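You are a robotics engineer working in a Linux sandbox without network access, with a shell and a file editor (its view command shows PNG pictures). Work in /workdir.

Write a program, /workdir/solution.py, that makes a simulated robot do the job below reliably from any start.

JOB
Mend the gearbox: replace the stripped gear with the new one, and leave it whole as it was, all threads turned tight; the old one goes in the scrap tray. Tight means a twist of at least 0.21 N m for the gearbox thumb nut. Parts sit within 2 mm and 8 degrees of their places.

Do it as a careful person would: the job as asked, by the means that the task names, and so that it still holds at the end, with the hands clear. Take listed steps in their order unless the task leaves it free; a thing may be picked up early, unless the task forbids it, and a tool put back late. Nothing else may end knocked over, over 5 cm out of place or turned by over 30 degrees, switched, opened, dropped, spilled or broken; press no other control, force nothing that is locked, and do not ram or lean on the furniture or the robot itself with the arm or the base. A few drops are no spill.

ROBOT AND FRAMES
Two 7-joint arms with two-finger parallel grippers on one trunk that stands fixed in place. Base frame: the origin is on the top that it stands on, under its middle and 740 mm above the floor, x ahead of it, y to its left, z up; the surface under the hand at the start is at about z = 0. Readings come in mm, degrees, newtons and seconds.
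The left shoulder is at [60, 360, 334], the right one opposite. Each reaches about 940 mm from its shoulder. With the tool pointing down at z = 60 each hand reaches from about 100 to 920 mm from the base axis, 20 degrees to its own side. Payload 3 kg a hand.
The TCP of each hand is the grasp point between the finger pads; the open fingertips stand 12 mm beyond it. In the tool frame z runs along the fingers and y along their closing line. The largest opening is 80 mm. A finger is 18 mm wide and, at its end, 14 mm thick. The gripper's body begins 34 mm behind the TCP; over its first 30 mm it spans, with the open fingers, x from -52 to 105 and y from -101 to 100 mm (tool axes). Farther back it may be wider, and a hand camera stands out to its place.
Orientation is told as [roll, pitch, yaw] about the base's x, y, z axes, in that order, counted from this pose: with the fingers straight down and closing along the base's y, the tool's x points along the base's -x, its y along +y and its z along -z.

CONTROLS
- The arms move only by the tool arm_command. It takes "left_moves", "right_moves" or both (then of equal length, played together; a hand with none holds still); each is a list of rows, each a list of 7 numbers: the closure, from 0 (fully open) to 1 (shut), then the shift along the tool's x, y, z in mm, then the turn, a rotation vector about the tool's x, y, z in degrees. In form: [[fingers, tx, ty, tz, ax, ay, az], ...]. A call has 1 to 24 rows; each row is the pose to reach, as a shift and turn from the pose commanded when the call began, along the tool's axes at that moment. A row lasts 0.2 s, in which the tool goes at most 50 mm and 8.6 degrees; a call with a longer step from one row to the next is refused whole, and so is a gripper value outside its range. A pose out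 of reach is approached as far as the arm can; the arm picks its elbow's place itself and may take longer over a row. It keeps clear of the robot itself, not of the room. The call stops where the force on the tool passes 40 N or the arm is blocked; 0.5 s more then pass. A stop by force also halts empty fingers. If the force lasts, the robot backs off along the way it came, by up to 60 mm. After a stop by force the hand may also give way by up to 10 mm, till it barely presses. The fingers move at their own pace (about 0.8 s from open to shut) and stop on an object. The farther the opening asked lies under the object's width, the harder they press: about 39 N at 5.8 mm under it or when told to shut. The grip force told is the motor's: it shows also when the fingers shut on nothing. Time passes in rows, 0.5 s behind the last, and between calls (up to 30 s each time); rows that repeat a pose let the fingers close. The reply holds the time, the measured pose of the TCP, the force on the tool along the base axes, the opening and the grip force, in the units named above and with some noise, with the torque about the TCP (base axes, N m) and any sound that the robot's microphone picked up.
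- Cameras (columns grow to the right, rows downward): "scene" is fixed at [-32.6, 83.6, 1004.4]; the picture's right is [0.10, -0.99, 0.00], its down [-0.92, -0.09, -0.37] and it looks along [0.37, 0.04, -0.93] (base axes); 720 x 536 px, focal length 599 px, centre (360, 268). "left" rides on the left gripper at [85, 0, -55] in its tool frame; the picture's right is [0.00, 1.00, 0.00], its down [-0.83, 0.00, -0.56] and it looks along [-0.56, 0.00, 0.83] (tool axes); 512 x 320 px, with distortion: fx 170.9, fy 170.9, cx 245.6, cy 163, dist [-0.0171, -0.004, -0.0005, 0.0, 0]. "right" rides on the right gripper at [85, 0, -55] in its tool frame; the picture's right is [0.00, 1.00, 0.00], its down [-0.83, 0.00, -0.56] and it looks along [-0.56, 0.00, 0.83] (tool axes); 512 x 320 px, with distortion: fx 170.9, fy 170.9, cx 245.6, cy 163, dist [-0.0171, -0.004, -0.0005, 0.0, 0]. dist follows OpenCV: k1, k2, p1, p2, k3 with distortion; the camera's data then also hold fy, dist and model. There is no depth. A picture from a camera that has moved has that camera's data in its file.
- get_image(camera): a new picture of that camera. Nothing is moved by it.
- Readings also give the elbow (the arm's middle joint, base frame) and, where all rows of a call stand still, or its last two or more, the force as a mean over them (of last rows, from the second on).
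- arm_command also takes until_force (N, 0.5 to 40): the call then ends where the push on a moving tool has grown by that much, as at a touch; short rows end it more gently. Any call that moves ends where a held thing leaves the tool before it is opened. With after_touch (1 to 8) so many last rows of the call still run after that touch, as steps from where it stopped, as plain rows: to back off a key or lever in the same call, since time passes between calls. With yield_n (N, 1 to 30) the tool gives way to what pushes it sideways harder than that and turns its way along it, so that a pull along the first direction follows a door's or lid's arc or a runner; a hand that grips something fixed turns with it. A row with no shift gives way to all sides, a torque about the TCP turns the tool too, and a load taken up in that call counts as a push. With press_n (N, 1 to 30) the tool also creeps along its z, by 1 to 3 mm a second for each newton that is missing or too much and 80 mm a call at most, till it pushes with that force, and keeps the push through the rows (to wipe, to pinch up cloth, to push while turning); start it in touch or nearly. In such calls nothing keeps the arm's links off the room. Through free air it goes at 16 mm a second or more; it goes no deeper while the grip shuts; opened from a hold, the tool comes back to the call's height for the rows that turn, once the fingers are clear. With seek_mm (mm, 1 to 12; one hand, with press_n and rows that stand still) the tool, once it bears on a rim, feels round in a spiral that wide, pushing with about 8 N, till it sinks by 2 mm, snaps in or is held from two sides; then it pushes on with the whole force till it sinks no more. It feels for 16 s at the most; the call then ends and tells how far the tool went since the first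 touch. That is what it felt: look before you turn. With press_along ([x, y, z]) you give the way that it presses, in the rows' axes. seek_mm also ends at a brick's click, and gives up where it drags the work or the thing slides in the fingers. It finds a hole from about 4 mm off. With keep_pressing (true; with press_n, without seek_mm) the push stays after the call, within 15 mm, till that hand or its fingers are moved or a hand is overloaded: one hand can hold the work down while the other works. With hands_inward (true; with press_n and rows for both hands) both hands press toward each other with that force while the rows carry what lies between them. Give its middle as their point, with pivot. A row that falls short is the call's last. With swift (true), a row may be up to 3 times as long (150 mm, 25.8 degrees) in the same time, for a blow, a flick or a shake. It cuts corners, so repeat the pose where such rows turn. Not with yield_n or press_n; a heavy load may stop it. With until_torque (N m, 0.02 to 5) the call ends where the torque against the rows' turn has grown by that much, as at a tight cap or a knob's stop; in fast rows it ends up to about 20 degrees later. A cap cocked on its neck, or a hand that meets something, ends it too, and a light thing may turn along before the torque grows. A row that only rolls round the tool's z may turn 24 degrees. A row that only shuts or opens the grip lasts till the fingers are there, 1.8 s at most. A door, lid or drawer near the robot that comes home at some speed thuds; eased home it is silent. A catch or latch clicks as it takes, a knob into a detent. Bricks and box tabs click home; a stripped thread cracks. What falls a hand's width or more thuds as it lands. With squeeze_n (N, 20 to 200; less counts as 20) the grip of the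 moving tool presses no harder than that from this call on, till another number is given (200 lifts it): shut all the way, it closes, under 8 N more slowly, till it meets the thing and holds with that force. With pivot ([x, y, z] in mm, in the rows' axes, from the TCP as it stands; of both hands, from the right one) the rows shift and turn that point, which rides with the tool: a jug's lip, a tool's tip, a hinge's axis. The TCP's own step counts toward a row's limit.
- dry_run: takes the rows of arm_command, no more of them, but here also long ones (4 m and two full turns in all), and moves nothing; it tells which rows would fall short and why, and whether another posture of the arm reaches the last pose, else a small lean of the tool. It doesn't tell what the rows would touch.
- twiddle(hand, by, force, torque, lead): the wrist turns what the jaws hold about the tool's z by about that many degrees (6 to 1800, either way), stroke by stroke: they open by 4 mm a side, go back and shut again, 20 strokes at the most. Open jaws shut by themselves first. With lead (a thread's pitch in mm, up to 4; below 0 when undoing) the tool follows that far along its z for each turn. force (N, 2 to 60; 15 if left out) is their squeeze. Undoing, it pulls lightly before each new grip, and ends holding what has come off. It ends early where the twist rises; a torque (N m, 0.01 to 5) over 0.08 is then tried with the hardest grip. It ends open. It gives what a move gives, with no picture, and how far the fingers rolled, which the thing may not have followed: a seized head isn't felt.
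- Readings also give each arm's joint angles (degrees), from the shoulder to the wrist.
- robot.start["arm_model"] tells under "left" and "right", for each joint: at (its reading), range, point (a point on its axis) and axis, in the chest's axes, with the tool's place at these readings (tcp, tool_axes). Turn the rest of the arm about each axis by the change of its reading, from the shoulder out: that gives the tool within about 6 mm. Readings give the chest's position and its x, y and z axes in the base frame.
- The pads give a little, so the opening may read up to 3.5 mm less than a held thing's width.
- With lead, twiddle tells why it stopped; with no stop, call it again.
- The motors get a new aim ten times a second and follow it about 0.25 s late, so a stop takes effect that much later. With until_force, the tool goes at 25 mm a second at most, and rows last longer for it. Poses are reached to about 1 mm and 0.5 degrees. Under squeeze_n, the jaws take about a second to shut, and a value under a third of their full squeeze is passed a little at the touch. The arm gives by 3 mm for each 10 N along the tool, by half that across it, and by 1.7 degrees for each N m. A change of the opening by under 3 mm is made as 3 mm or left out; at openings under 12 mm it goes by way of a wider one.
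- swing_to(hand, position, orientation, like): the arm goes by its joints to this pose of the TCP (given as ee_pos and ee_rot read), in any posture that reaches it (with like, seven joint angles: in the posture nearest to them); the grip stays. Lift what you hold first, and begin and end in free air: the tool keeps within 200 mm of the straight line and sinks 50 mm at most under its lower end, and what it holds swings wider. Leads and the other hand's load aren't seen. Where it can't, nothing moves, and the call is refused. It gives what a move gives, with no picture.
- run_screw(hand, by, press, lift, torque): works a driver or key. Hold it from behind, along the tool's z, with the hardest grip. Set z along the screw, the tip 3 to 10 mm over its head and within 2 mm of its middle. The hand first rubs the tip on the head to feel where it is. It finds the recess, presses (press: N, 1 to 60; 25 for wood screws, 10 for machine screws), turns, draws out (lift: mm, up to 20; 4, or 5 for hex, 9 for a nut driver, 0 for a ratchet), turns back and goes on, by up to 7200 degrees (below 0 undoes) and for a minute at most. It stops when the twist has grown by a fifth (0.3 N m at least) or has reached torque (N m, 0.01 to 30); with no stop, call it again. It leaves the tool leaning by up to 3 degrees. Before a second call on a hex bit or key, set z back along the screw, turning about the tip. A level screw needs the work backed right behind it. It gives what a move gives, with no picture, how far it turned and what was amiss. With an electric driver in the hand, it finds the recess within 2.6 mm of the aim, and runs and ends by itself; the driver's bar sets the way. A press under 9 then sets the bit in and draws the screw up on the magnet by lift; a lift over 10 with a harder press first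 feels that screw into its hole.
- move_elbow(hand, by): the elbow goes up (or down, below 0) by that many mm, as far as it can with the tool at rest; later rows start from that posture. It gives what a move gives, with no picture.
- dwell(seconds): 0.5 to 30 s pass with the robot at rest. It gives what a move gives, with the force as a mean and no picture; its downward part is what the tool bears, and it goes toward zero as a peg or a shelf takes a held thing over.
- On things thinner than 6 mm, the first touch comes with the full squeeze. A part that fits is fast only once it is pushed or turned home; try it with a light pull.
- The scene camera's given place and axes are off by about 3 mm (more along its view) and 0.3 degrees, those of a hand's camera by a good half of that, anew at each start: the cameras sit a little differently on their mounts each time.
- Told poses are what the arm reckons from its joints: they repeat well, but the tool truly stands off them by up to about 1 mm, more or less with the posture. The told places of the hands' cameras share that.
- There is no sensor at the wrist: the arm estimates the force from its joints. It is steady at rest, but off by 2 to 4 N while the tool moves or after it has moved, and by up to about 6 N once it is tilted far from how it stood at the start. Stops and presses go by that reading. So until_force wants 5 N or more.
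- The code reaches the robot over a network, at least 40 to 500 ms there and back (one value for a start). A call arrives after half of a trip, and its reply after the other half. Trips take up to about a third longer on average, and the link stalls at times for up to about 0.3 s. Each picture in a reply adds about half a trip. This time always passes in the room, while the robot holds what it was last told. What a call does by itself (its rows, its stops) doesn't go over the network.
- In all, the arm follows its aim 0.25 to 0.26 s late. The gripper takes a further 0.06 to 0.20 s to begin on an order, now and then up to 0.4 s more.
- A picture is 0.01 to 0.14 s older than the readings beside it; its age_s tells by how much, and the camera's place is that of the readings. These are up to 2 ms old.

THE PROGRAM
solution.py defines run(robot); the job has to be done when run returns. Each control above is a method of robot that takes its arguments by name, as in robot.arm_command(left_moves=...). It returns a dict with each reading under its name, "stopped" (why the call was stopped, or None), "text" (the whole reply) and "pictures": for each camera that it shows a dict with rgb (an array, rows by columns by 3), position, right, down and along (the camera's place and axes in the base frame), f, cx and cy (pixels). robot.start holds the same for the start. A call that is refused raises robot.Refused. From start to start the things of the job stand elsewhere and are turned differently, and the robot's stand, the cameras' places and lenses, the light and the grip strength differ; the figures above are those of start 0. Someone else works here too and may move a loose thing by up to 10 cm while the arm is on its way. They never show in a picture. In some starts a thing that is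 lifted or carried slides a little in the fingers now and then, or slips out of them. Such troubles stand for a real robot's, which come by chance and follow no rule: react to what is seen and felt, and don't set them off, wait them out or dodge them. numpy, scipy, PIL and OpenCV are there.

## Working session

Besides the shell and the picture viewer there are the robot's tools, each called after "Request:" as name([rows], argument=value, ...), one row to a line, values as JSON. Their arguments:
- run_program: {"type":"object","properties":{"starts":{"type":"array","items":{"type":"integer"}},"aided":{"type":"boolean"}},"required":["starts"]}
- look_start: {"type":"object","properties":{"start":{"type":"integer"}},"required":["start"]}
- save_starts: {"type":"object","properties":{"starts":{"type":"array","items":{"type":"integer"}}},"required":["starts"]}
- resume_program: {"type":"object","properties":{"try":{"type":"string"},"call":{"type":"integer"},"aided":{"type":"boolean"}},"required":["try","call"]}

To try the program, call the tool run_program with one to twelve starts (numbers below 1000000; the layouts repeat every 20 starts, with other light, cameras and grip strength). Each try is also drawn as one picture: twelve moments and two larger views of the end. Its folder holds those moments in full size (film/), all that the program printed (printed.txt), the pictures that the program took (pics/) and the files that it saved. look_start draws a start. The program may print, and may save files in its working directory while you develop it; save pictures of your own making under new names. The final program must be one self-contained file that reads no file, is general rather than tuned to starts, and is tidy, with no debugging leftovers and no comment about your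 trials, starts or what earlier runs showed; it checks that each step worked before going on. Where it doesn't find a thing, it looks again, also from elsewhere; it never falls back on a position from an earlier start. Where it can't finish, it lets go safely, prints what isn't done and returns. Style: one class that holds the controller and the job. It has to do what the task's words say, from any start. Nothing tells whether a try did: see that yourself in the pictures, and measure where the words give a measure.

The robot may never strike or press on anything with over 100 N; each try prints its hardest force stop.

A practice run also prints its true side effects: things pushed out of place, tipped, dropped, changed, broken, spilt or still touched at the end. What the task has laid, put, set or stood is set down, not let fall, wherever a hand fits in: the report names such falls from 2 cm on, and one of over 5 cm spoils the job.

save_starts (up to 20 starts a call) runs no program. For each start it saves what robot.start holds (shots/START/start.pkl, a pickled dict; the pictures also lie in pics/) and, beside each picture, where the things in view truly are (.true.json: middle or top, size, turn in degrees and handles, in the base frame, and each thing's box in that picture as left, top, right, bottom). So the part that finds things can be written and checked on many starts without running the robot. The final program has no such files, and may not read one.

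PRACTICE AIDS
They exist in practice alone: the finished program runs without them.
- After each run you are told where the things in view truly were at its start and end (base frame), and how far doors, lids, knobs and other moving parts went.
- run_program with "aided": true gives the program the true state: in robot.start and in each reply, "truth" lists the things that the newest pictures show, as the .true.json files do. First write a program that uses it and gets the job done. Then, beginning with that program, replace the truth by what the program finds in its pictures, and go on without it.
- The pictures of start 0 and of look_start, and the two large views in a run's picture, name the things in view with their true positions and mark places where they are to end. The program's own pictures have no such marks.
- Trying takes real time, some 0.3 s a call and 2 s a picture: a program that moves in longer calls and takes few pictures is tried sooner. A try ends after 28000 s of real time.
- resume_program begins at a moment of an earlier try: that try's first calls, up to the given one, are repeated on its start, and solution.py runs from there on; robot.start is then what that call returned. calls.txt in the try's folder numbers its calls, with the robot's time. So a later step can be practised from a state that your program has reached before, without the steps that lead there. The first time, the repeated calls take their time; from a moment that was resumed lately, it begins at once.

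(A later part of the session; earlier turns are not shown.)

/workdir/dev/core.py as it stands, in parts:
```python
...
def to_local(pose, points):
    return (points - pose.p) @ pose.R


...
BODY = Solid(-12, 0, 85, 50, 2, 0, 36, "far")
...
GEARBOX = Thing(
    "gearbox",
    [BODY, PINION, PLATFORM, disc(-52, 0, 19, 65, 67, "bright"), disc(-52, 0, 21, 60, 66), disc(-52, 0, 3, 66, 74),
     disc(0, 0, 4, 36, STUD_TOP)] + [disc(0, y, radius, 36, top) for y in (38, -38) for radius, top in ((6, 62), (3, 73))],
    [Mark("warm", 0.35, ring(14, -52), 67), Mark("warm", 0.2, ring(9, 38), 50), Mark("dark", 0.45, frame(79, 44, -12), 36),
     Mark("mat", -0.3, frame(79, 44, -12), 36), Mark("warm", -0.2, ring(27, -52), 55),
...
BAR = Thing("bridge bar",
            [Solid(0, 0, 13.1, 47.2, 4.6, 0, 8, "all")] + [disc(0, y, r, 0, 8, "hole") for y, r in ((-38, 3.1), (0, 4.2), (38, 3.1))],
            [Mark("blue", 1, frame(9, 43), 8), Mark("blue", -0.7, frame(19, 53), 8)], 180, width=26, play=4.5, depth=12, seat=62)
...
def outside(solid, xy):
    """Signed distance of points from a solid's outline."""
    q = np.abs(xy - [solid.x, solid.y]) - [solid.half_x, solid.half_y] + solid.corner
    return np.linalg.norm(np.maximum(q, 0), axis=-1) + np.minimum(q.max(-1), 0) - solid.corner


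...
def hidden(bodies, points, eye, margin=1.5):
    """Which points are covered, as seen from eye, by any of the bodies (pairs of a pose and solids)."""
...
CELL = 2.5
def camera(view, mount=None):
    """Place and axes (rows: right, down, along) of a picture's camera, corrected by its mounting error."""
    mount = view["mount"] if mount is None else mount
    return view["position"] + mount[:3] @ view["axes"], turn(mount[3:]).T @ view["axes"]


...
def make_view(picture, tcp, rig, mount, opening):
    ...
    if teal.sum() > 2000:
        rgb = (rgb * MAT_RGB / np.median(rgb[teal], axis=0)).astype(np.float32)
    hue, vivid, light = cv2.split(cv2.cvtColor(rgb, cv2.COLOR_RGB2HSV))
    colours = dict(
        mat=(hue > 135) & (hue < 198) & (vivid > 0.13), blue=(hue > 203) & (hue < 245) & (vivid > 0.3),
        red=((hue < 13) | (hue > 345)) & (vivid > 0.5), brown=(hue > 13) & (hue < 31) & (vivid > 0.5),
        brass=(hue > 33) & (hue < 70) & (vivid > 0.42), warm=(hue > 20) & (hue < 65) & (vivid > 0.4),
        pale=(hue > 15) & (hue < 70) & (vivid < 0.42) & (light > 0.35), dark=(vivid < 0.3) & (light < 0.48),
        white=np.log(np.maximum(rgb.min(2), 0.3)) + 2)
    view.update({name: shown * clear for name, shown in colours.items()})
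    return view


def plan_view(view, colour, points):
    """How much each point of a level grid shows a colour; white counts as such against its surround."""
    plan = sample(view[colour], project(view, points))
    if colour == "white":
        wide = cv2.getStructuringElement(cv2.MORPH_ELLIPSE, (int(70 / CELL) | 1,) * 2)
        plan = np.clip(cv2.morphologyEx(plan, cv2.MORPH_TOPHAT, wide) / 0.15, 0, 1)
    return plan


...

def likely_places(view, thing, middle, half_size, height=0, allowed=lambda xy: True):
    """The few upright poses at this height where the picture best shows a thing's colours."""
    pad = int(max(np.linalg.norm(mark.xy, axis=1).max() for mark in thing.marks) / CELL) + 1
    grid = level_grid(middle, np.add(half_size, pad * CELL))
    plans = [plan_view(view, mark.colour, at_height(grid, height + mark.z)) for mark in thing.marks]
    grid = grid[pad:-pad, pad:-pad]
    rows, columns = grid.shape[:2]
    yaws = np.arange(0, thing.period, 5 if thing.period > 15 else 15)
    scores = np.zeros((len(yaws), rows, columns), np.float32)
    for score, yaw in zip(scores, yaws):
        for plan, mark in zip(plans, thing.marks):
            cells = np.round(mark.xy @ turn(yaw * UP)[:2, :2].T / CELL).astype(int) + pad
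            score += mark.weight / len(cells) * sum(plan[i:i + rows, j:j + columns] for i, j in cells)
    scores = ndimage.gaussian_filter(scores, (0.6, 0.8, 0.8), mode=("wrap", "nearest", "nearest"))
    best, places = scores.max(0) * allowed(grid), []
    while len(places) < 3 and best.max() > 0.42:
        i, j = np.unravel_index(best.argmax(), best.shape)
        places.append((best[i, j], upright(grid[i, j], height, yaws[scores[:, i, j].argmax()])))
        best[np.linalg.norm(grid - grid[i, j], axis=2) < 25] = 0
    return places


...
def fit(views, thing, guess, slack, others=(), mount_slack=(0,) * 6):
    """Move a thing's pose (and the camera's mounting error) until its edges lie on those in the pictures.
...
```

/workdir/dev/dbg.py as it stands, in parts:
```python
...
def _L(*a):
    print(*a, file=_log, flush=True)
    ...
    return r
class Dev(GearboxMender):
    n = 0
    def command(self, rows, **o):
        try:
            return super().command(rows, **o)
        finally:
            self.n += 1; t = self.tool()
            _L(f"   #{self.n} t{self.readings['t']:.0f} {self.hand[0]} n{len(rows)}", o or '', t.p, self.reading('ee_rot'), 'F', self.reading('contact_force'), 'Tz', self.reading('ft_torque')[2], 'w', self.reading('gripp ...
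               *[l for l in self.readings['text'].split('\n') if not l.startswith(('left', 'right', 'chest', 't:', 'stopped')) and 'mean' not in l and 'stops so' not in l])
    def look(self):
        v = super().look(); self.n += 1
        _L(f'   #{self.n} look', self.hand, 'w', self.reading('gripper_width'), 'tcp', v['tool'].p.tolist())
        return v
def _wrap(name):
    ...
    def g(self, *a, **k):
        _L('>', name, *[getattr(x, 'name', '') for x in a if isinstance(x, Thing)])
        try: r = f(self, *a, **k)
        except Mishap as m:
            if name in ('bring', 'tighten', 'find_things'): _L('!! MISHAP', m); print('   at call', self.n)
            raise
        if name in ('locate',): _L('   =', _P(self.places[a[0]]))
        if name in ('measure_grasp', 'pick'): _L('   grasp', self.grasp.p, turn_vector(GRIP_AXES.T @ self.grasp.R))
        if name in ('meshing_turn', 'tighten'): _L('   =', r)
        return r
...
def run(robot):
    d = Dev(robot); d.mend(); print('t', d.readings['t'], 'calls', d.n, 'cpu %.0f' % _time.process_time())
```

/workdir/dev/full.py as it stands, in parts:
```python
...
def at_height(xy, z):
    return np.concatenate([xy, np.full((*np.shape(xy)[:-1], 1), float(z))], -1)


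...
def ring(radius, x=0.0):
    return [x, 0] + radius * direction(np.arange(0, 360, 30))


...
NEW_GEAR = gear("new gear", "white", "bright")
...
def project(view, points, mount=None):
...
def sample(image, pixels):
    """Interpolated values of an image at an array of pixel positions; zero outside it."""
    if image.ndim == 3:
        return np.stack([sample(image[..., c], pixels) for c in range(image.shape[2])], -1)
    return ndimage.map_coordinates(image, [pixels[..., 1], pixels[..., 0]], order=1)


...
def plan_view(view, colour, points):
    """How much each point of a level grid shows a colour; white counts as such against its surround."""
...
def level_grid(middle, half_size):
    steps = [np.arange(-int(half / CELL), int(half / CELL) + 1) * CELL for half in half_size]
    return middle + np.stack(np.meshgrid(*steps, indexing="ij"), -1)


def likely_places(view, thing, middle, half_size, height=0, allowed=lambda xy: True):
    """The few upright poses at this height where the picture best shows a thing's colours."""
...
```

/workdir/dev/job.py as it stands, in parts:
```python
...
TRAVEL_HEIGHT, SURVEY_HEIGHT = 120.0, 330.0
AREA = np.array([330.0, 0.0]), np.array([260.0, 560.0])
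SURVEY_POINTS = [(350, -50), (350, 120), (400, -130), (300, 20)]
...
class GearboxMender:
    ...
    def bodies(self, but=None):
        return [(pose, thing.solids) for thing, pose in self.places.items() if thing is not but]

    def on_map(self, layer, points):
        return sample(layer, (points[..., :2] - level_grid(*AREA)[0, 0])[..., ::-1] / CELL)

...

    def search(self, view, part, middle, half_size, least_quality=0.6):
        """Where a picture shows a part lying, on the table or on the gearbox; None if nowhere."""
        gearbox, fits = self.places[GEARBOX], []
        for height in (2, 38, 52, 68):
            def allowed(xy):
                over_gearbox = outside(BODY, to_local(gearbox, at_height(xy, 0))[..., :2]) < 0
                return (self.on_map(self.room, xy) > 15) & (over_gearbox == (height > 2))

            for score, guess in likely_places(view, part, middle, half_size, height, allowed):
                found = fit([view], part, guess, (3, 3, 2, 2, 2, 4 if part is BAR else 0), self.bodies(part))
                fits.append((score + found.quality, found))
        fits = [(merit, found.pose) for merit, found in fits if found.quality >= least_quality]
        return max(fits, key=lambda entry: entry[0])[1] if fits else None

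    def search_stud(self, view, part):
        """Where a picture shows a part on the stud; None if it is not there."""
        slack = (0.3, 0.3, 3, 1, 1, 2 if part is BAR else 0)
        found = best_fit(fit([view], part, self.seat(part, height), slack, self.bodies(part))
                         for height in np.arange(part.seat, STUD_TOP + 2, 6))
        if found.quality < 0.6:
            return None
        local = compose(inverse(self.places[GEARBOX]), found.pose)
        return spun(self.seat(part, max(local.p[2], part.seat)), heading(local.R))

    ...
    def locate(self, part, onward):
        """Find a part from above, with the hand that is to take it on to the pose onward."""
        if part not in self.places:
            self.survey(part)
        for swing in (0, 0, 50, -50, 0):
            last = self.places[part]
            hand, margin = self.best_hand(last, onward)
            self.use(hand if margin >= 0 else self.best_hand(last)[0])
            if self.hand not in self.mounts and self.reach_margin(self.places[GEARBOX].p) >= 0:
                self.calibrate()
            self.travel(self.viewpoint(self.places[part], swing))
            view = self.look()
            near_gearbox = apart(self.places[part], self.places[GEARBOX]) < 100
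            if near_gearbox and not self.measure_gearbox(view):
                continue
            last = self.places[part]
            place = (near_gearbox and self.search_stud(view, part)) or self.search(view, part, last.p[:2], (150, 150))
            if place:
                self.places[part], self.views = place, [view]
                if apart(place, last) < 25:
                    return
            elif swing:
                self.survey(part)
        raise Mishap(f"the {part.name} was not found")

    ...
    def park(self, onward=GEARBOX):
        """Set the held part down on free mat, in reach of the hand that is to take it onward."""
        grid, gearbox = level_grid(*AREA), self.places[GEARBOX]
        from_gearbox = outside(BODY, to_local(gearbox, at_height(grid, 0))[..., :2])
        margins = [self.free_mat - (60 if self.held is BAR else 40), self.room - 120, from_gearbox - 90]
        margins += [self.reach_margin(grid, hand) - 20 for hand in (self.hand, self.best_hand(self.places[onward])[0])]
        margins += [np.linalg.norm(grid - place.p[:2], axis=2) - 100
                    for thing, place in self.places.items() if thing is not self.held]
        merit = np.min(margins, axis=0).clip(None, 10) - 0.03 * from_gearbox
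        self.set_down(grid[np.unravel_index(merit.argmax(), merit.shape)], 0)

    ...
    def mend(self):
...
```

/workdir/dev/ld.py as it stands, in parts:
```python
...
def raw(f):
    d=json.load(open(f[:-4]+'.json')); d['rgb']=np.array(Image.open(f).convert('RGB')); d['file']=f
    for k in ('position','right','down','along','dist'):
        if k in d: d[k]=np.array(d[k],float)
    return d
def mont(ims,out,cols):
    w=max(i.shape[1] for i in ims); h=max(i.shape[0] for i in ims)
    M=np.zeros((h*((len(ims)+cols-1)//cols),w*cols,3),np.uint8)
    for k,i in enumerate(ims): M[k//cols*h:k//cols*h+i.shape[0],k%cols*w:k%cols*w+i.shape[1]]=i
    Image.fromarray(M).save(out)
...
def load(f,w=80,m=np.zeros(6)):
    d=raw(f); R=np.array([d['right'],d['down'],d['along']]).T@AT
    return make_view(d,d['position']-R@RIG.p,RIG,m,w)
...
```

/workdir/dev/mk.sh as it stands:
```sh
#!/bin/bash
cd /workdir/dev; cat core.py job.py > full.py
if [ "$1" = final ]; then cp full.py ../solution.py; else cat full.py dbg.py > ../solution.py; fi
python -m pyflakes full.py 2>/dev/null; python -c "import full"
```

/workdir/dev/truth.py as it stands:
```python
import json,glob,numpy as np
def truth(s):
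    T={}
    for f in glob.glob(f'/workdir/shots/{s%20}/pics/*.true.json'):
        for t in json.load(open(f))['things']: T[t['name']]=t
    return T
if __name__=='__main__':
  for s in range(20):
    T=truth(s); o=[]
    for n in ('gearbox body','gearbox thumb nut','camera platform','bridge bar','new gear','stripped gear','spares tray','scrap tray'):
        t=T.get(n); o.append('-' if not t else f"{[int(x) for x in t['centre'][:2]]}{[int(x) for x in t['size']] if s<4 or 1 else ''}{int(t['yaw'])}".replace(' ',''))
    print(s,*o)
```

View /tmp/m.png

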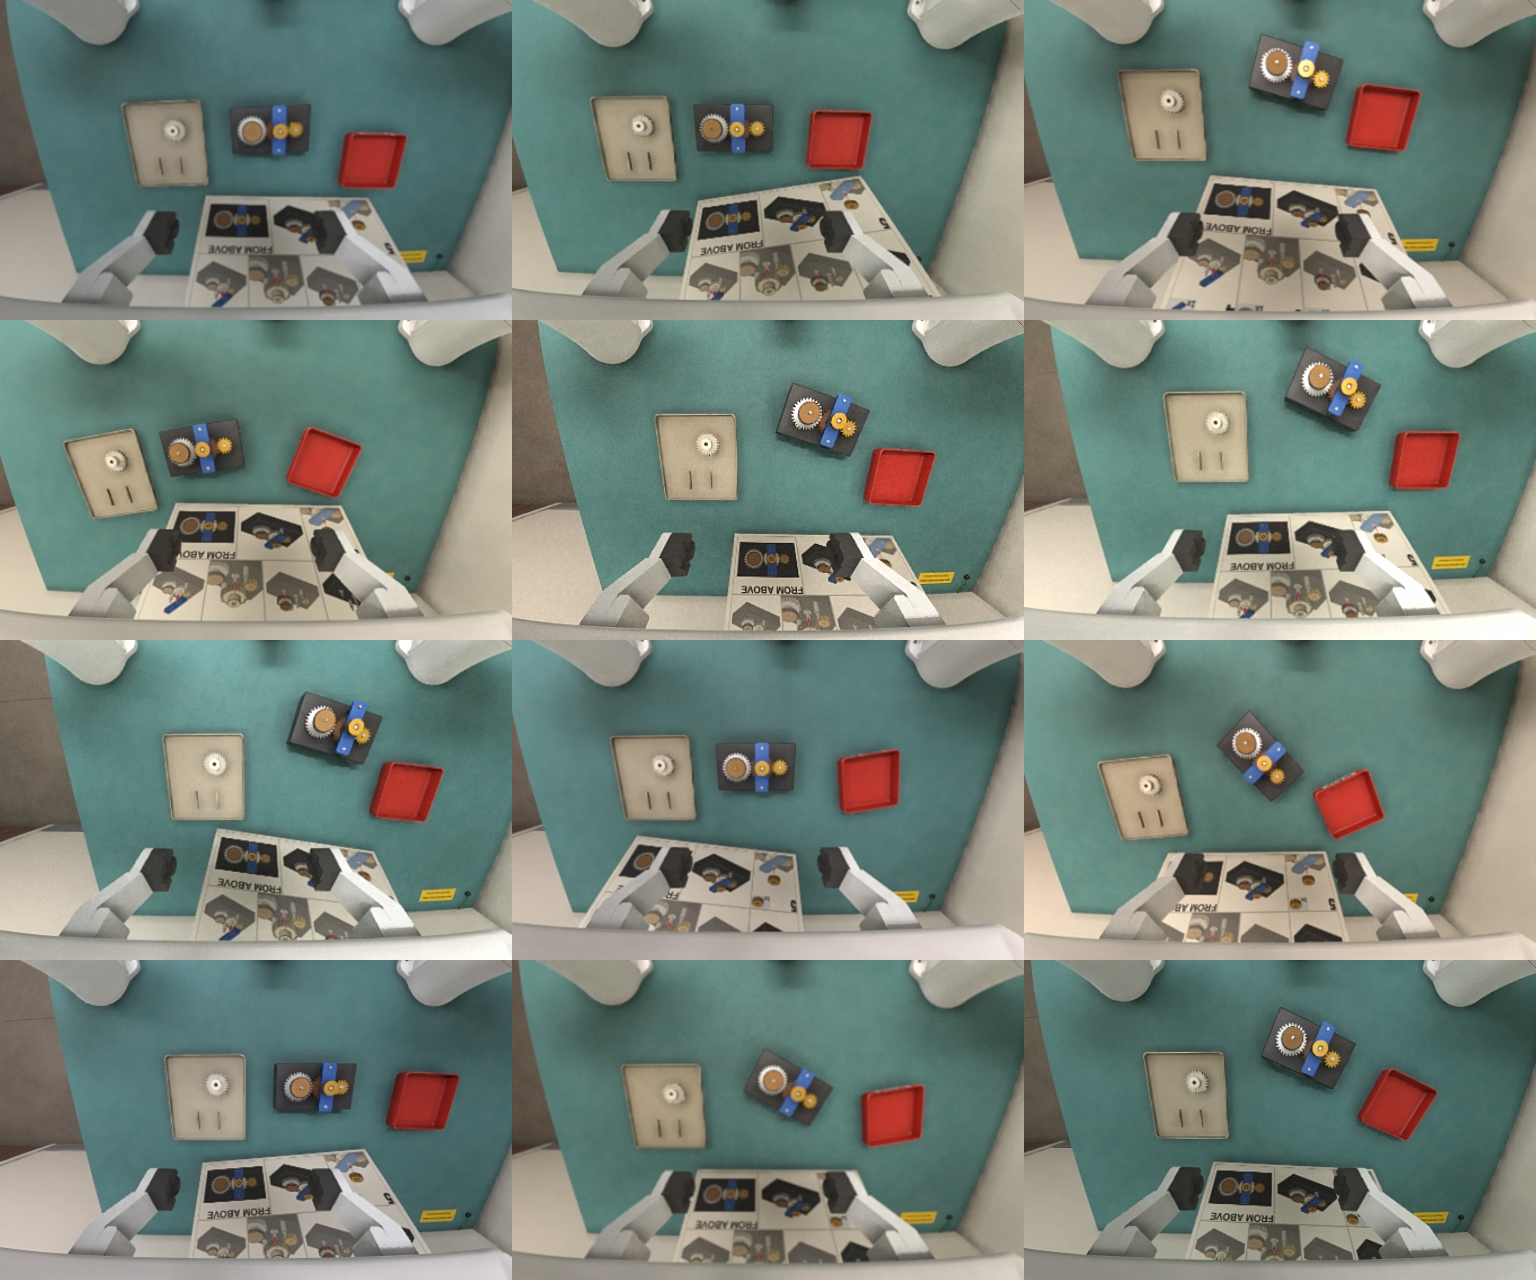

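```bash
cd /workdir/dev; cat > t12.py <<'E'
import ld, glob, time, pickle
from full import *
from truth import truth
ims=[]
for s in (1,2,3,4,8,9,11,12,13,16,17,18):
    T=truth(s); fs=sorted(glob.glob(f'/workdir/runs/011_start{s}/pics/0[0-9][0-9]_[lr]*.png'))[2:]
    f=[f for f in fs if ld.raw(f)['position'][2]>380][0]
    for ff in (f,fs[-3]):
        v=ld.load(ff); c=np.array(T['new gear']['centre'][:2]) if 'new gear' in T else v['tool'].p[:2]
        G=at_height(level_grid(c,(110,110)),14)
        rgb=sample(v['rgb'].astype(np.float32),project(v,G)); w=plan_view(v,'white',G)
        L=likely_places(v,NEW_GEAR,c,(100,100),2)
        print(s,[('%.2f'%a,np.round(p.p[:2]-c).tolist()) for a,p in L], 'gear',sample(v['rgb'].astype(float),project(v,at_height(c+ring(19),14))).mean(0).round(),'tray',sample(v['rgb'].astype(float),project(v,at_height(c+ring(34),14))).mean(0).round())
        ims+=[cv2.resize(rgb.astype(np.uint8),None,fx=2,fy=2),cv2.resize(np.dstack([w*255]*3).astype(np.uint8),None,fx=2,fy=2)]
ld.mont(ims,'/tmp/m.png',8)
E
python t12.py
```

```text
1 [('0.68', [-2.0, -5.0]), ('0.64', [-42.0, 45.0]), ('0.58', [42.0, 40.0])] gear [170. 164. 151.] tray [138. 129. 112.]
1 [('0.61', [95.0, 42.0]), ('0.59', [-90.0, -8.0]), ('0.58', [-8.0, -68.0])] gear [207. 198. 177.] tray [157. 146. 122.]
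2 [('0.63', [-42.0, 42.0]), ('0.57', [-45.0, 10.0]), ('0.56', [80.0, -78.0])] gear [186. 178. 156.] tray [154. 142. 118.]
2 [('0.56', [98.0, 38.0]), ('0.54', [0.0, 80.0]), ('0.53', [-15.0, -68.0])] gear [219. 211. 186.] tray [176. 165. 136.]
3 [('0.63', [-48.0, 42.0]), ('0.55', [-8.0, -5.0]), ('0.55', [38.0, 42.0])] gear [192. 178. 155.] tray [153. 137. 111.]
3 [('0.68', [20.0, 100.0]), ('0.63', [8.0, -65.0]), ('0.57', [92.0, 40.0])] gear [215. 201. 173.] tray [166. 149. 119.]
4 [('0.61', [100.0, 58.0]), ('0.61', [-48.0, 35.0]), ('0.58', [-5.0, -8.0])] gear [201. 189. 163.] tray [173. 157. 128.]
4 [('0.57', [98.0, 52.0]), ('0.57', [-42.0, 35.0]), ('0.56', [88.0, -65.0])] gear [185. 175. 151.] tray [149. 135. 110.]
8 [('0.61', [-48.0, 40.0]), ('0.60', [-2.0, -5.0]), ('0.53', [85.0, -80.0])] gear [226. 211. 185.] tray [176. 159. 131.]
8 [('0.70', [18.0, 100.0]), ('0.62', [-78.0, 0.0]), ('0.61', [95.0, 40.0])] gear [227. 213. 188.] tray [179. 162. 134.]
9 [('0.55', [-35.0, 40.0]), ('0.54', [48.0, 38.0]), ('0.54', [-2.0, -5.0])] gear [225. 213. 186.] tray [185. 170. 140.]
9 [('0.63', [15.0, 98.0]), ('0.61', [-100.0, -18.0]), ('0.59', [92.0, 40.0])] gear [179. 170. 152.] tray [139. 128. 108.]
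11 [('0.62', [-2.0, -5.0]), ('0.61', [-48.0, 35.0]), ('0.59', [100.0, 32.0])] gear [225. 217. 196.] tray [183. 172. 148.]
11 [('0.65', [88.0, 38.0]), ('0.63', [18.0, 100.0]), ('0.57', [-92.0, -10.0])] gear [218. 212. 194.] tray [171. 161. 139.]
12 [('0.61', [-38.0, 40.0]), ('0.58', [-2.0, -2.0]), ('0.54', [100.0, 38.0])] gear [198. 186. 168.] tray [161. 146. 124.]
12 [('0.61', [2.0, 82.0]), ('0.57', [-10.0, -70.0]), ('0.55', [-92.0, -10.0])] gear [219. 206. 182.] tray [171. 156. 128.]
13 [('0.57', [-40.0, 38.0]), ('0.56', [5.0, -2.0]), ('0.54', [92.0, -70.0])] gear [208. 189. 162.] tray [176. 155. 126.]
13 [('0.65', [-90.0, -12.0]), ('0.59', [0.0, 80.0]), ('0.55', [95.0, 45.0])] gear [207. 196. 171.] tray [162. 148. 122.]
16 [('0.64', [-2.0, -5.0]), ('0.61', [-50.0, 40.0]), ('0.61', [42.0, 100.0])] gear [195. 186. 175.] tray [160. 148. 132.]
16 [('0.60', [-78.0, -2.0]), ('0.60', [92.0, 40.0]), ('0.56', [-35.0, 40.0])] gear [219. 221. 212.] tray [172. 168. 153.]
17 [('0.72', [-2.0, -5.0]), ('0.69', [-48.0, 42.0]), ('0.55', [78.0, -78.0])] gear [187. 174. 151.] tray [155. 140. 115.]
17 [('0.65', [20.0, 100.0]), ('0.60', [-8.0, -68.0]), ('0.60', [-100.0, -22.0])] gear [167. 154. 132.] tray [127. 113.  89.]
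18 [('0.59', [-50.0, 42.0]), ('0.53', [-8.0, 0.0]), ('0.52', [-50.0, 18.0])] gear [169. 164. 144.] tray [139. 131. 109.]
18 [('0.71', [20.0, 100.0]), ('0.60', [95.0, 40.0]), ('0.59', [-8.0, -68.0])] gear [213. 205. 182.] tray [165. 154. 127.]
```

View /tmp/m.png

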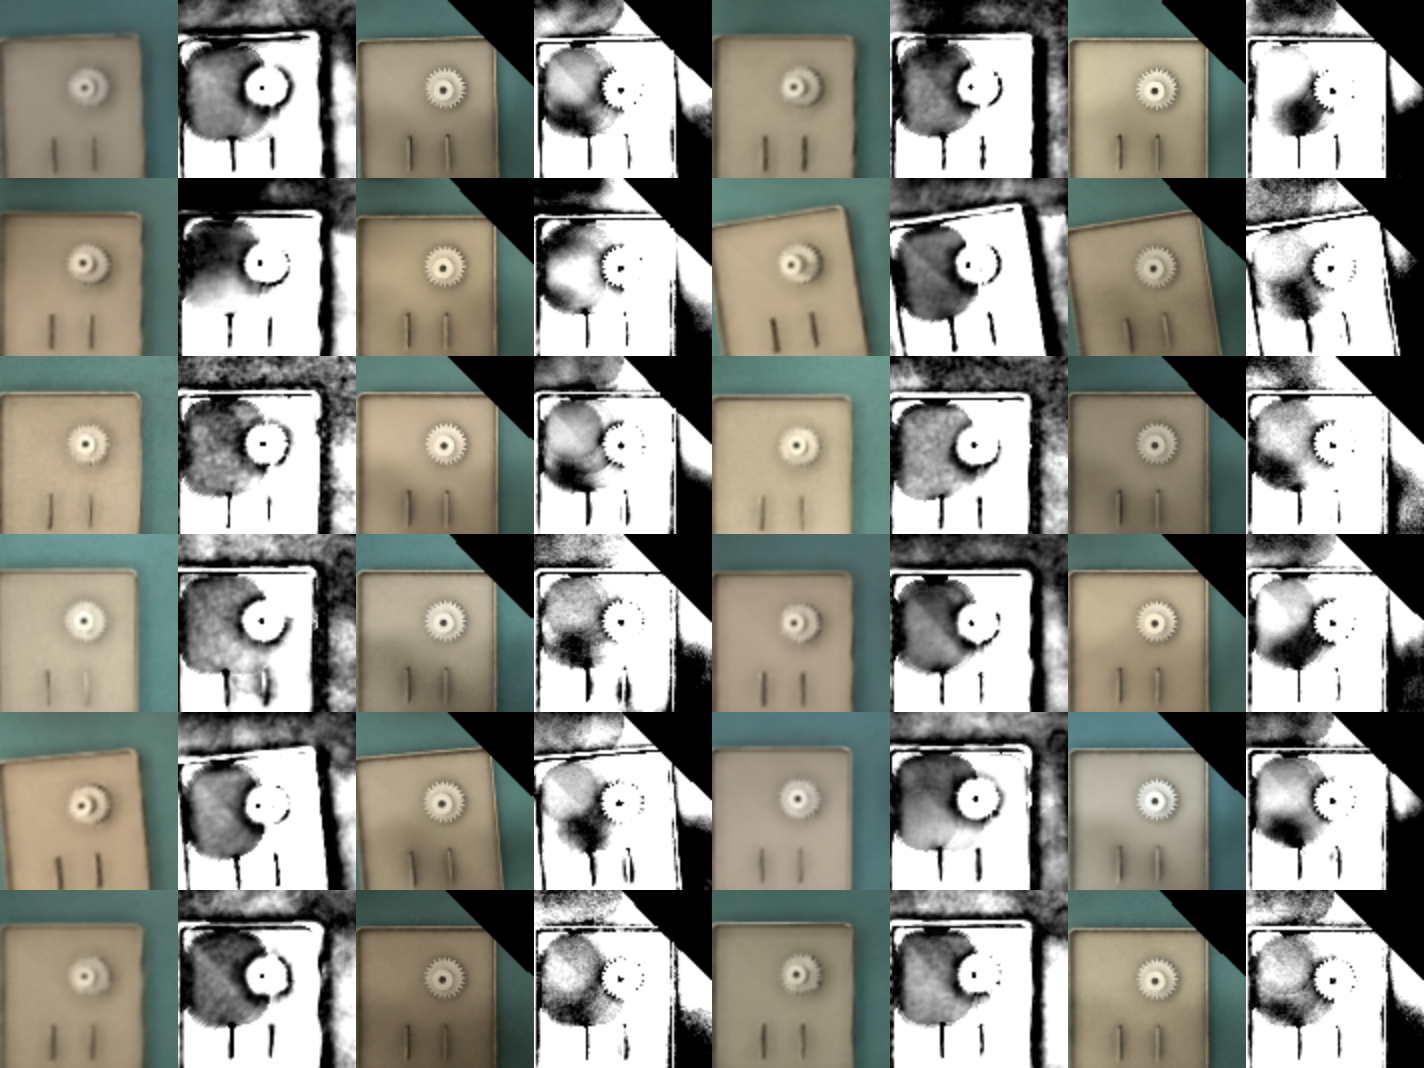

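```bash
cd /workdir/dev; python - <<'E'
s=open('core.py').read()
s=s.replace('''        wide = cv2.getStructuringElement(cv2.MORPH_ELLIPSE, (int(70 / CELL) | 1,) * 2)
        plan = np.clip(cv2.morphologyEx(plan, cv2.MORPH_TOPHAT, wide) / 0.15, 0, 1)
''','''        surround = cv2.medianBlur((plan * 255).astype(np.uint8), int(90 / CELL) | 1) / 255
        plan = np.clip((plan / np.maximum(surround, 0.3) - 1.05) / 0.12, 0, 1)
''').replace("white=np.log(np.maximum(rgb.min(2), 0.3)) + 2)","white=rgb.min(2).clip(0, 1))")
open('core.py','w').write(s)
j=open('job.py').read()
a=j.index('    def search(self'); b=j.index('    def search_stud')
j=j[:a]+'''    def search(self, view, part, middle, half_size, heights=(2,), least_quality=0.6):
        """Where a picture shows a part lying, on the table or higher up on the gearbox; None if nowhere."""
        gearbox, fits = self.places[GEARBOX], []

        def allowed(points):
            if points[0, 0, 2] > BODY.top:
                return outside(BODY, to_local(gearbox, points)[..., :2]) < 0
            return (self.on_map(self.room, points) > 15) & ~hidden([(gearbox, GEARBOX.solids)], points, camera(view)[0])

        for height in heights:
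            for score, guess in likely_places(view, part, middle, half_size, height, allowed):
                found = fit([view], part, guess, (3, 3, 2, 2, 2, 4 if part is BAR else 0), self.bodies(part))
                if found.quality >= least_quality:
                    fits.append((score + found.quality, found.pose))
        return max(fits, key=lambda entry: entry[0])[1] if fits else None

'''+j[b:]
j=j.replace('''            last = self.places[part]
            place = (near_gearbox and self.search_stud(view, part)) or self.search(view, part, last.p[:2], (150, 150))
''','''            last = self.places[part]
            place = self.search_stud(view, part) if near_gearbox else None
            place = place or self.search(view, part, last.p[:2], (150, 150), (2, 38, 52, 68) if near_gearbox else (2,))
''')
open('job.py','w').write(j)
s=open('core.py').read()
s=s.replace("allowed=lambda xy: True","allowed=lambda points: True").replace("scores.max(0) * allowed(grid), []","scores.max(0) * allowed(at_height(grid, height)), []")
open('core.py','w').write(s)
E
./mk.sh; python t12.py | cut -c1-100; python t11.py
```

```text
1 [('0.88', [-2.0, -2.0]), ('0.65', [-35.0, -82.0]), ('0.60', [-40.0, 45.0])] gear [170. 164. 151.] 
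1 [('0.91', [0.0, 0.0]), ('0.64', [100.0, 42.0]), ('0.61', [-38.0, 42.0])] gear [207. 198. 177.] tra
2 [('0.76', [-2.0, -2.0]), ('0.74', [-48.0, 45.0]), ('0.64', [-38.0, -78.0])] gear [186. 178. 156.] 
2 [('0.87', [0.0, -2.0]), ('0.70', [-38.0, 42.0]), ('0.62', [98.0, -78.0])] gear [219. 211. 186.] tr
3 [('0.92', [-5.0, -2.0]), ('0.65', [-48.0, 52.0]), ('0.62', [-40.0, -80.0])] gear [192. 178. 155.] 
3 [('0.93', [0.0, 0.0]), ('0.67', [100.0, 45.0]), ('0.62', [-40.0, 42.0])] gear [215. 201. 173.] tra
4 [('0.80', [-2.0, -5.0]), ('0.68', [100.0, 60.0]), ('0.63', [-50.0, 48.0])] gear [201. 189. 163.] t
4 [('0.92', [0.0, -2.0]), ('0.70', [100.0, 52.0]), ('0.66', [-42.0, 38.0])] gear [185. 175. 151.] tr
8 [('0.93', [-2.0, -2.0]), ('0.58', [-45.0, 50.0]), ('0.51', [-40.0, -90.0])] gear [226. 211. 185.] 
8 [('0.92', [0.0, 0.0]), ('0.66', [100.0, -75.0]), ('0.62', [100.0, 38.0])] gear [227. 213. 188.] tr
9 [('0.86', [0.0, -2.0]), ('0.59', [-42.0, -100.0]), ('0.59', [-35.0, 40.0])] gear [225. 213. 186.] 
9 [('0.93', [-2.0, 0.0]), ('0.67', [100.0, -75.0]), ('0.64', [98.0, 45.0])] gear [179. 170. 152.] tr
11 [('0.95', [-2.0, -5.0]), ('0.59', [-48.0, 45.0]), ('0.50', [-38.0, -100.0])] gear [225. 217. 196.
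11 [('0.94', [-2.0, 0.0]), ('0.66', [65.0, 42.0]), ('0.66', [100.0, -75.0])] gear [218. 212. 194.] t
12 [('0.87', [0.0, -5.0]), ('0.65', [-45.0, 42.0]), ('0.59', [-32.0, -82.0])] gear [198. 186. 168.] 
12 [('0.89', [0.0, -2.0]), ('0.69', [-38.0, 42.0]), ('0.57', [100.0, 40.0])] gear [219. 206. 182.] t
13 [('0.88', [5.0, -5.0]), ('0.70', [-45.0, 40.0]), ('0.63', [-32.0, -100.0])] gear [208. 189. 162.]
13 [('0.93', [2.0, -2.0]), ('0.71', [100.0, 52.0]), ('0.64', [-40.0, 40.0])] gear [207. 196. 171.] t
16 [('0.91', [-2.0, -2.0]), ('0.65', [-48.0, 45.0]), ('0.51', [-40.0, -90.0])] gear [195. 186. 175.]
16 [('0.91', [-2.0, 0.0]), ('0.64', [98.0, -75.0]), ('0.63', [-38.0, 42.0])] gear [219. 221. 212.] t
17 [('0.88', [-5.0, -2.0]), ('0.63', [-50.0, 48.0]), ('0.58', [-48.0, -82.0])] gear [187. 174. 151.]
17 [('0.89', [-2.0, -2.0]), ('0.60', [100.0, -78.0]), ('0.60', [-38.0, 42.0])] gear [167. 154. 132.]
18 [('0.87', [-8.0, -2.0]), ('0.63', [-42.0, 50.0]), ('0.55', [100.0, -82.0])] gear [169. 164. 144.]
18 [('0.90', [0.0, 0.0]), ('0.64', [100.0, -75.0]), ('0.62', [-35.0, 42.0])] gear [213. 205. 182.] t
1 gbx [-3.1  0.9] gear [-2.  -2.  -2.1] 2.1s [160.  -17.5] [215.  177.5] [ 175. -130.] [564.2, 287.8, 272.2] [646.3, -210.2, 352.4]
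2 gbx [-2.5 -0.6] gear [-2.6 -2.3 -2.1] 2.0s [152.5 -10. ] [190.  95.] [ 152.5 -120. ] [484.9, 16.3, 331.8] [448.7, -375.2, 350.1]
3 gbx [-2.8  2.9] gear [-4.  -2.2 -2. ] 2.1s [ 77.5 132.5] [260. 370.] [  70.  -147.5] [493.2, 214.0, 274.4] [588.1, -235.9, 360.5]
4 gbx [-3.4 -1.5] gear [-3.7 -4.8 -1.9] 2.1s [202.5  22.5] [95. -5.] [ 150. -115.] [484.5, 13.7, 328.0] [462.1, -487.6, 313.9]
8 gbx [-0.9  1.2] gear [-0.9 -1.8 -2.1] 2.1s [82.5 47.5] [375.  -22.5] [137.5 -72.5] [514.7, 431.3, 312.1] [565.5, -128.5, 251.3]
9 gbx [ 1.6 -3.7] gear [ 1.2 -2.9 -2.2] 2.0s [317.5 -12.5] [350.  85.] [352.5 182.5] [447.5, 457.1, 344.9] [555.1, -72.2, 352.1]
11 gbx [-3.1 -3.1] gear [-2.6 -4.5 -1.9] 2.1s [347.5   7.5] [72.5 15. ] [370. 110.] [444.9, 503.6, 335.3] [578.2, 39.8, 271.6]
12 gbx [ 0.  -4.4] gear [ 0.1 -3.7 -2.2] 2.1s [157.5  47.5] [207.5 147.5] [ 155.  -152.5] [550.7, 101.4, 294.4] [535.3, -382.3, 300.9]
13 gbx [ 4.6 -1. ] gear [ 5.  -2.8 -2.2] 2.1s [140.   -2.5] [255. 105.] [ 360.  -207.5] [632.0, 108.7, 287.5] [476.7, -388.4, 309.2]
16 gbx [-2.6 -2. ] gear [-2.9 -2.4 -2.1] 2.1s [152.5 132.5] [152.5   5. ] [ 180.  -102.5] [415.2, 441.9, 361.0] [541.6, -14.5, 354.2]
17 gbx [-3.8  0. ] gear [-3.7 -0.9 -2.2] 2.1s [172.5  87.5] [235. 190.] [122.5 -50. ] [593.2, 259.6, 279.3] [533.3, -211.0, 355.0]
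18 gbx [-5.2  1.2] gear [-5.9 -1.9 -2.2] 2.1s [70.  42.5] [115.  147.5] [ 75. -95.] [469.8, 267.3, 345.3] [626.7, -256.5, 293.0]
```

View /tmp/m.png

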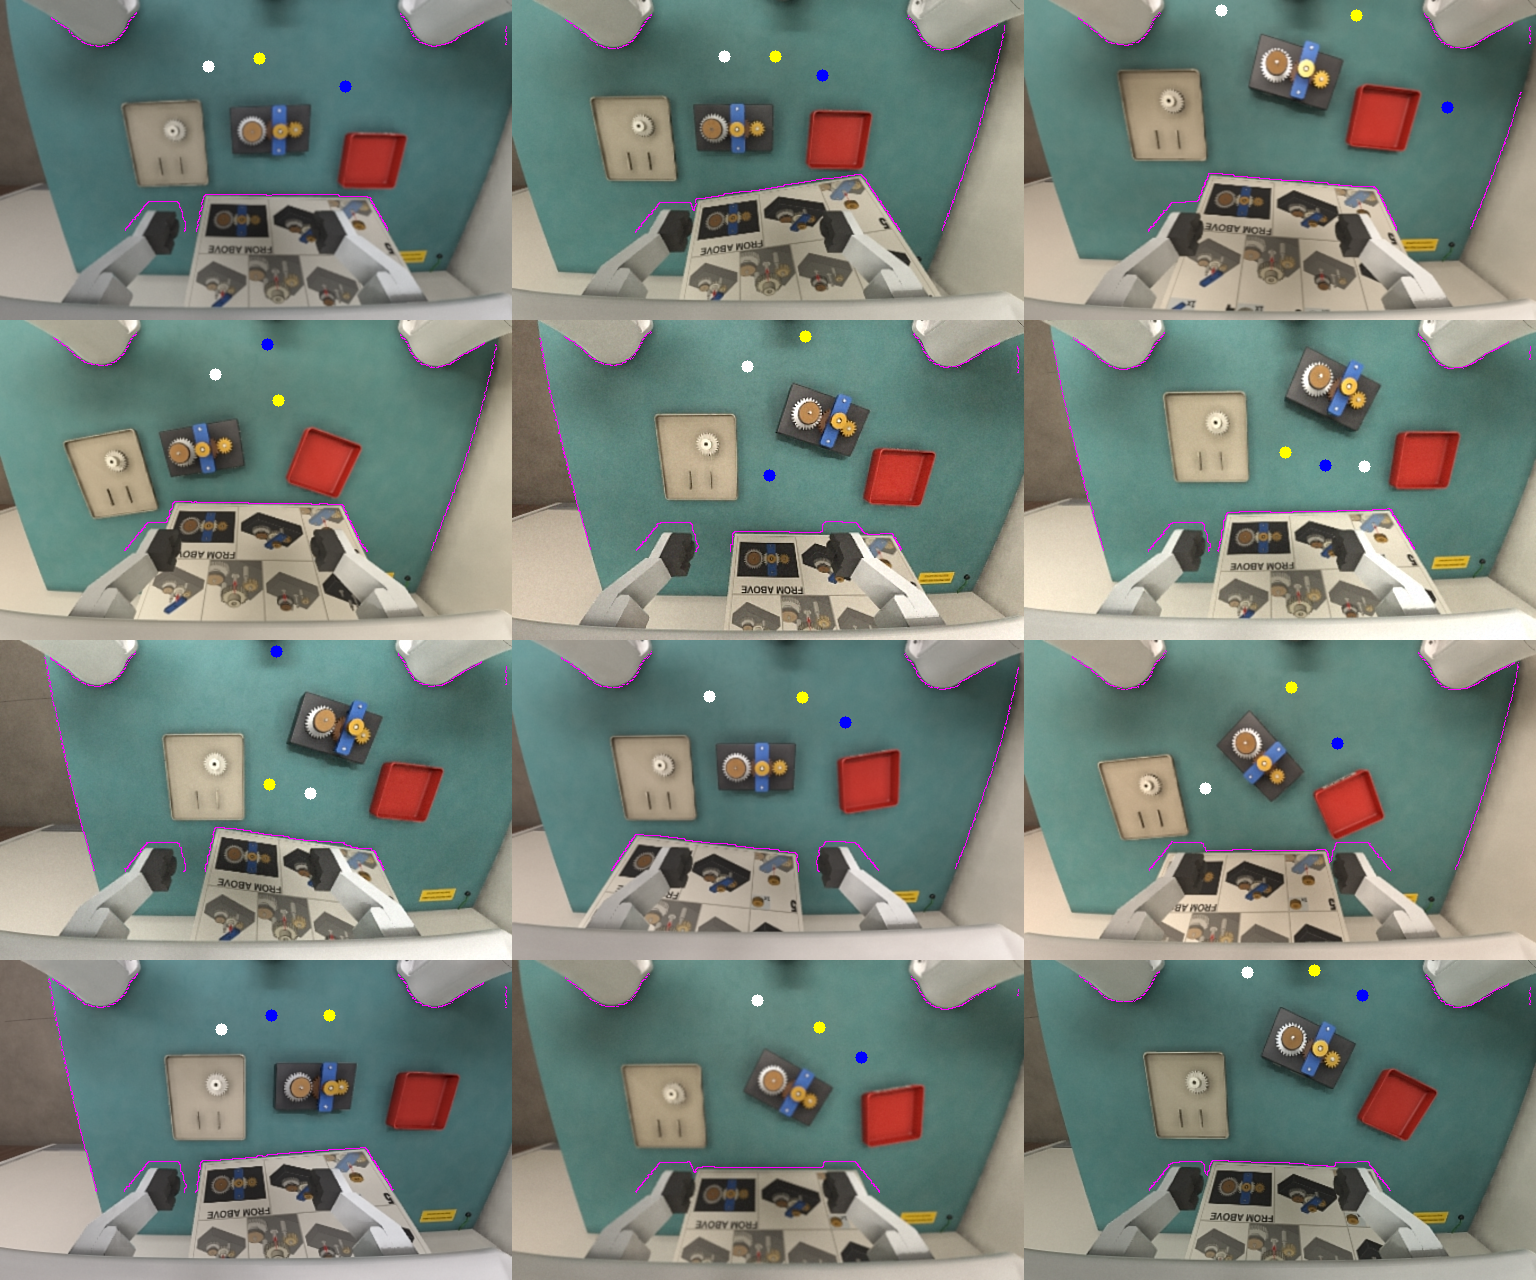

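```bash
cd /workdir/dev; sed -i 's/AREA = np.array(\[330.0, 0.0\]), np.array(\[260.0, 560.0\])/AREA = np.array([310.0, 0.0]), np.array([300.0, 560.0])/; s/self.room - 120/self.room - 105/' job.py; sed -i 's/while len(places) < 3 and/while len(places) < 4 and/' core.py; ./mk.sh; python t11.py | cut -c1-120
```

```text
1 gbx [-3.1  0.9] gear [-2.  -2.  -2.1] 2.6s [215.  177.5] [245. 285.] [ 175. -130.] [564.2, 287.8, 272.2] [646.3, -210.
2 gbx [-2.5 -0.6] gear [-2.6 -2.3 -2.1] 2.5s [170.  40.] [192.5 150. ] [ 162.5 -210. ] [484.9, 16.3, 331.8] [448.7, -375
3 gbx [-2.8  2.9] gear [-4.  -2.2 -2. ] 2.4s [ 317.5 -110. ] [245. 370.] [415. 335.] [493.2, 214.0, 274.4] [588.1, -235.
4 gbx [-3.4 -1.5] gear [-3.7 -4.8 -1.9] 2.4s [202.5  22.5] [190.  132.5] [ 167.5 -212.5] [484.5, 13.7, 328.0] [462.1, -4
8 gbx [-0.9  1.2] gear [-0.9 -1.8 -2.1] 2.4s [375.  -22.5] [230.  282.5] [182.5 -87.5] [514.7, 431.3, 312.1] [565.5, -12
9 gbx [ 1.6 -3.7] gear [ 1.2 -2.9 -2.2] 2.3s [317.5 -12.5] [360.  90.] [362.5 192.5] [447.5, 457.1, 344.9] [555.1, -72.2
11 gbx [-3.1 -3.1] gear [-2.6 -4.5 -1.9] 2.3s [365.  70.] [390. 175.] [190.  -37.5] [444.9, 503.6, 335.3] [578.2, 39.8, 
12 gbx [ 0.  -4.4] gear [ 0.1 -3.7 -2.2] 2.3s [192.5 107.5] [197.5 217.5] [ 180. -205.] [550.7, 101.4, 294.4] [535.3, -3
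13 gbx [ 4.6 -1. ] gear [ 5.  -2.8 -2.2] 2.2s [185.  40.] [ 405. -165.] [ 225.  -257.5] [632.0, 108.7, 287.5] [476.7, -3
16 gbx [-2.6 -2. ] gear [-2.9 -2.4 -2.1] 2.3s [227.5 280. ] [167.5 -27.5] [ 180.  -137.5] [415.2, 441.9, 361.0] [541.6, 
17 gbx [-3.8  0. ] gear [-3.7 -0.9 -2.2] 2.3s [172.5  87.5] [235. 190.] [ 195. -135.] [593.2, 259.6, 279.3] [533.3, -211
18 gbx [-5.2  1.2] gear [-5.9 -1.9 -2.2] 2.4s [185.  222.5] [392.5  32.5] [347.5 -72.5] [469.8, 267.3, 345.3] [626.7, -2
```

View /tmp/m.png

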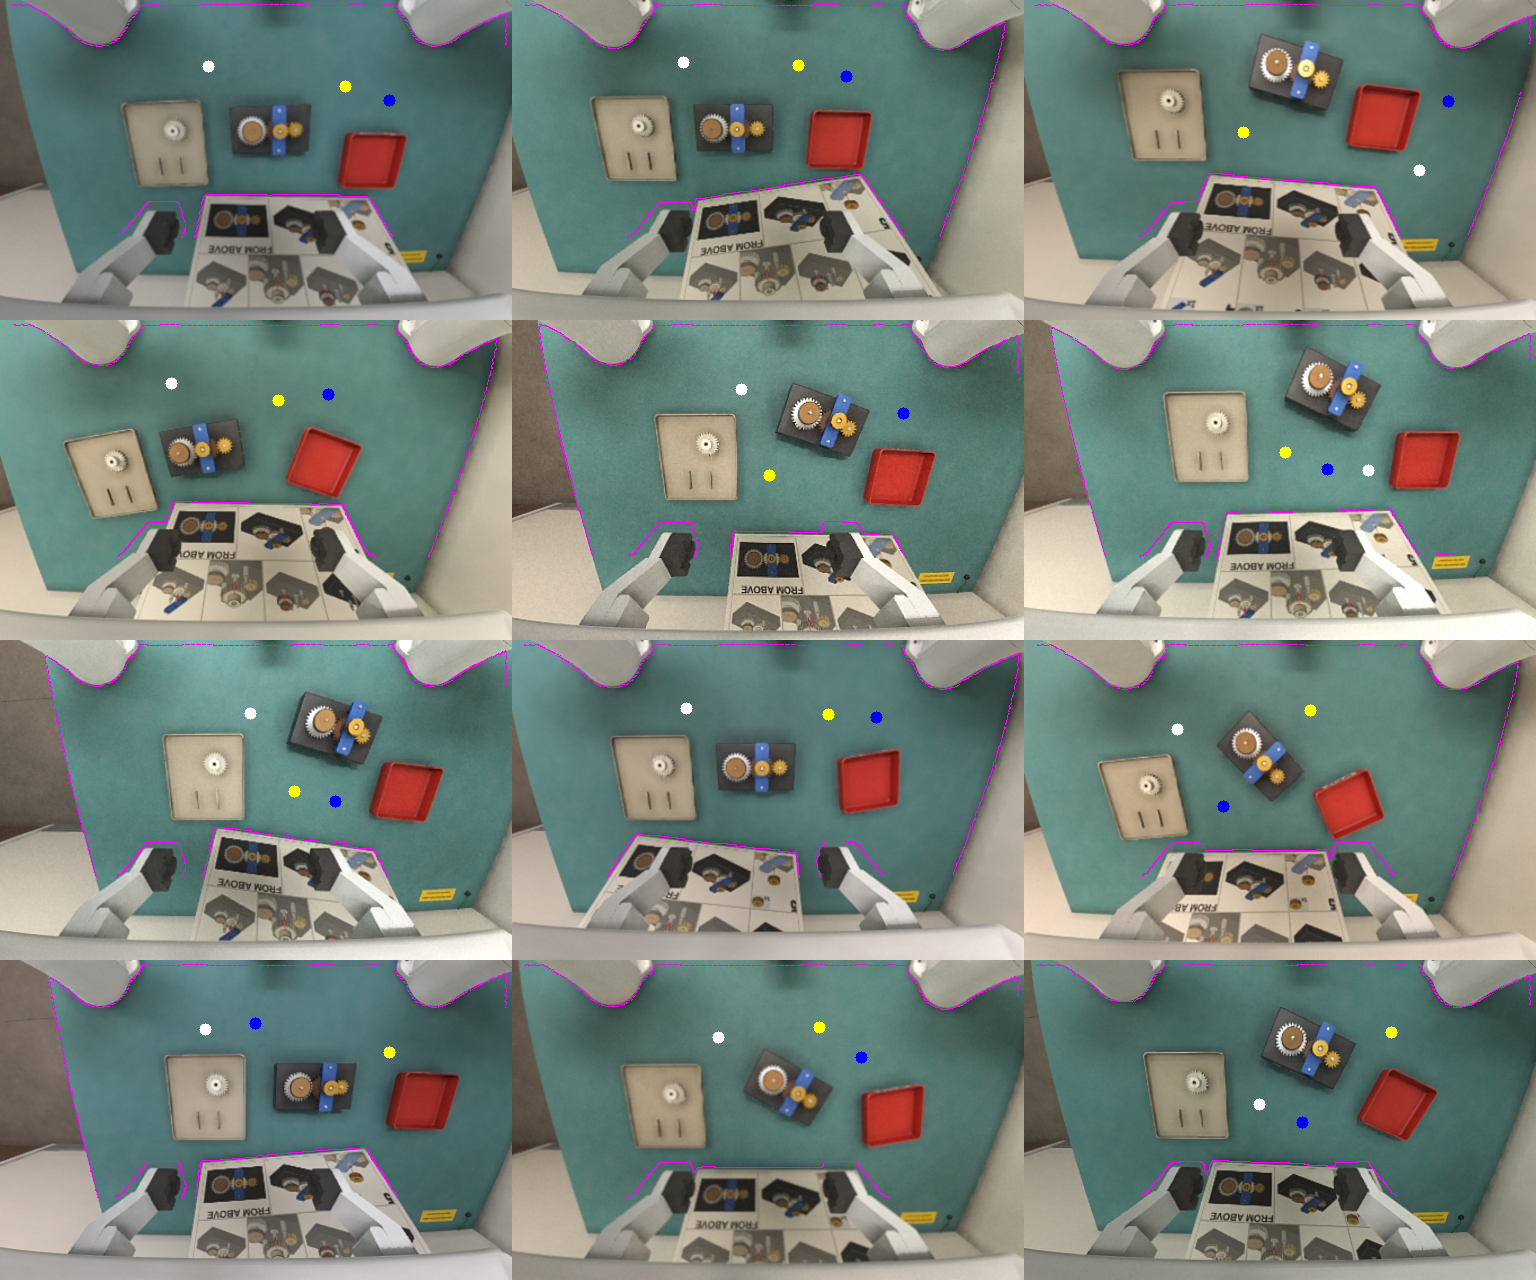

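```bash
cd /workdir/dev; python - <<'E'
s=open('dbg.py').read()
s=s.replace("_L('!! MISHAP', m); print('   at call', self.n)","_L('!! MISHAP', m); print('   at call', self.n); self.mis = getattr(self, 'mis', 0) + 1\n            if getattr(self, 'mis', 0) >= MAXM: raise Abort(m)")
s=s.replace("class Dev(","MAXM = 4\nclass Abort(Exception): pass\nclass Dev(")
s=s.replace("d = Dev(robot); d.mend(); print(","d = Dev(robot)\n    try: d.mend()\n    except Abort as a: print('ABORT', a)\n    print(")
open('dbg.py','w').write(s)
E
./mk.sh
```

```text
(no output)
```

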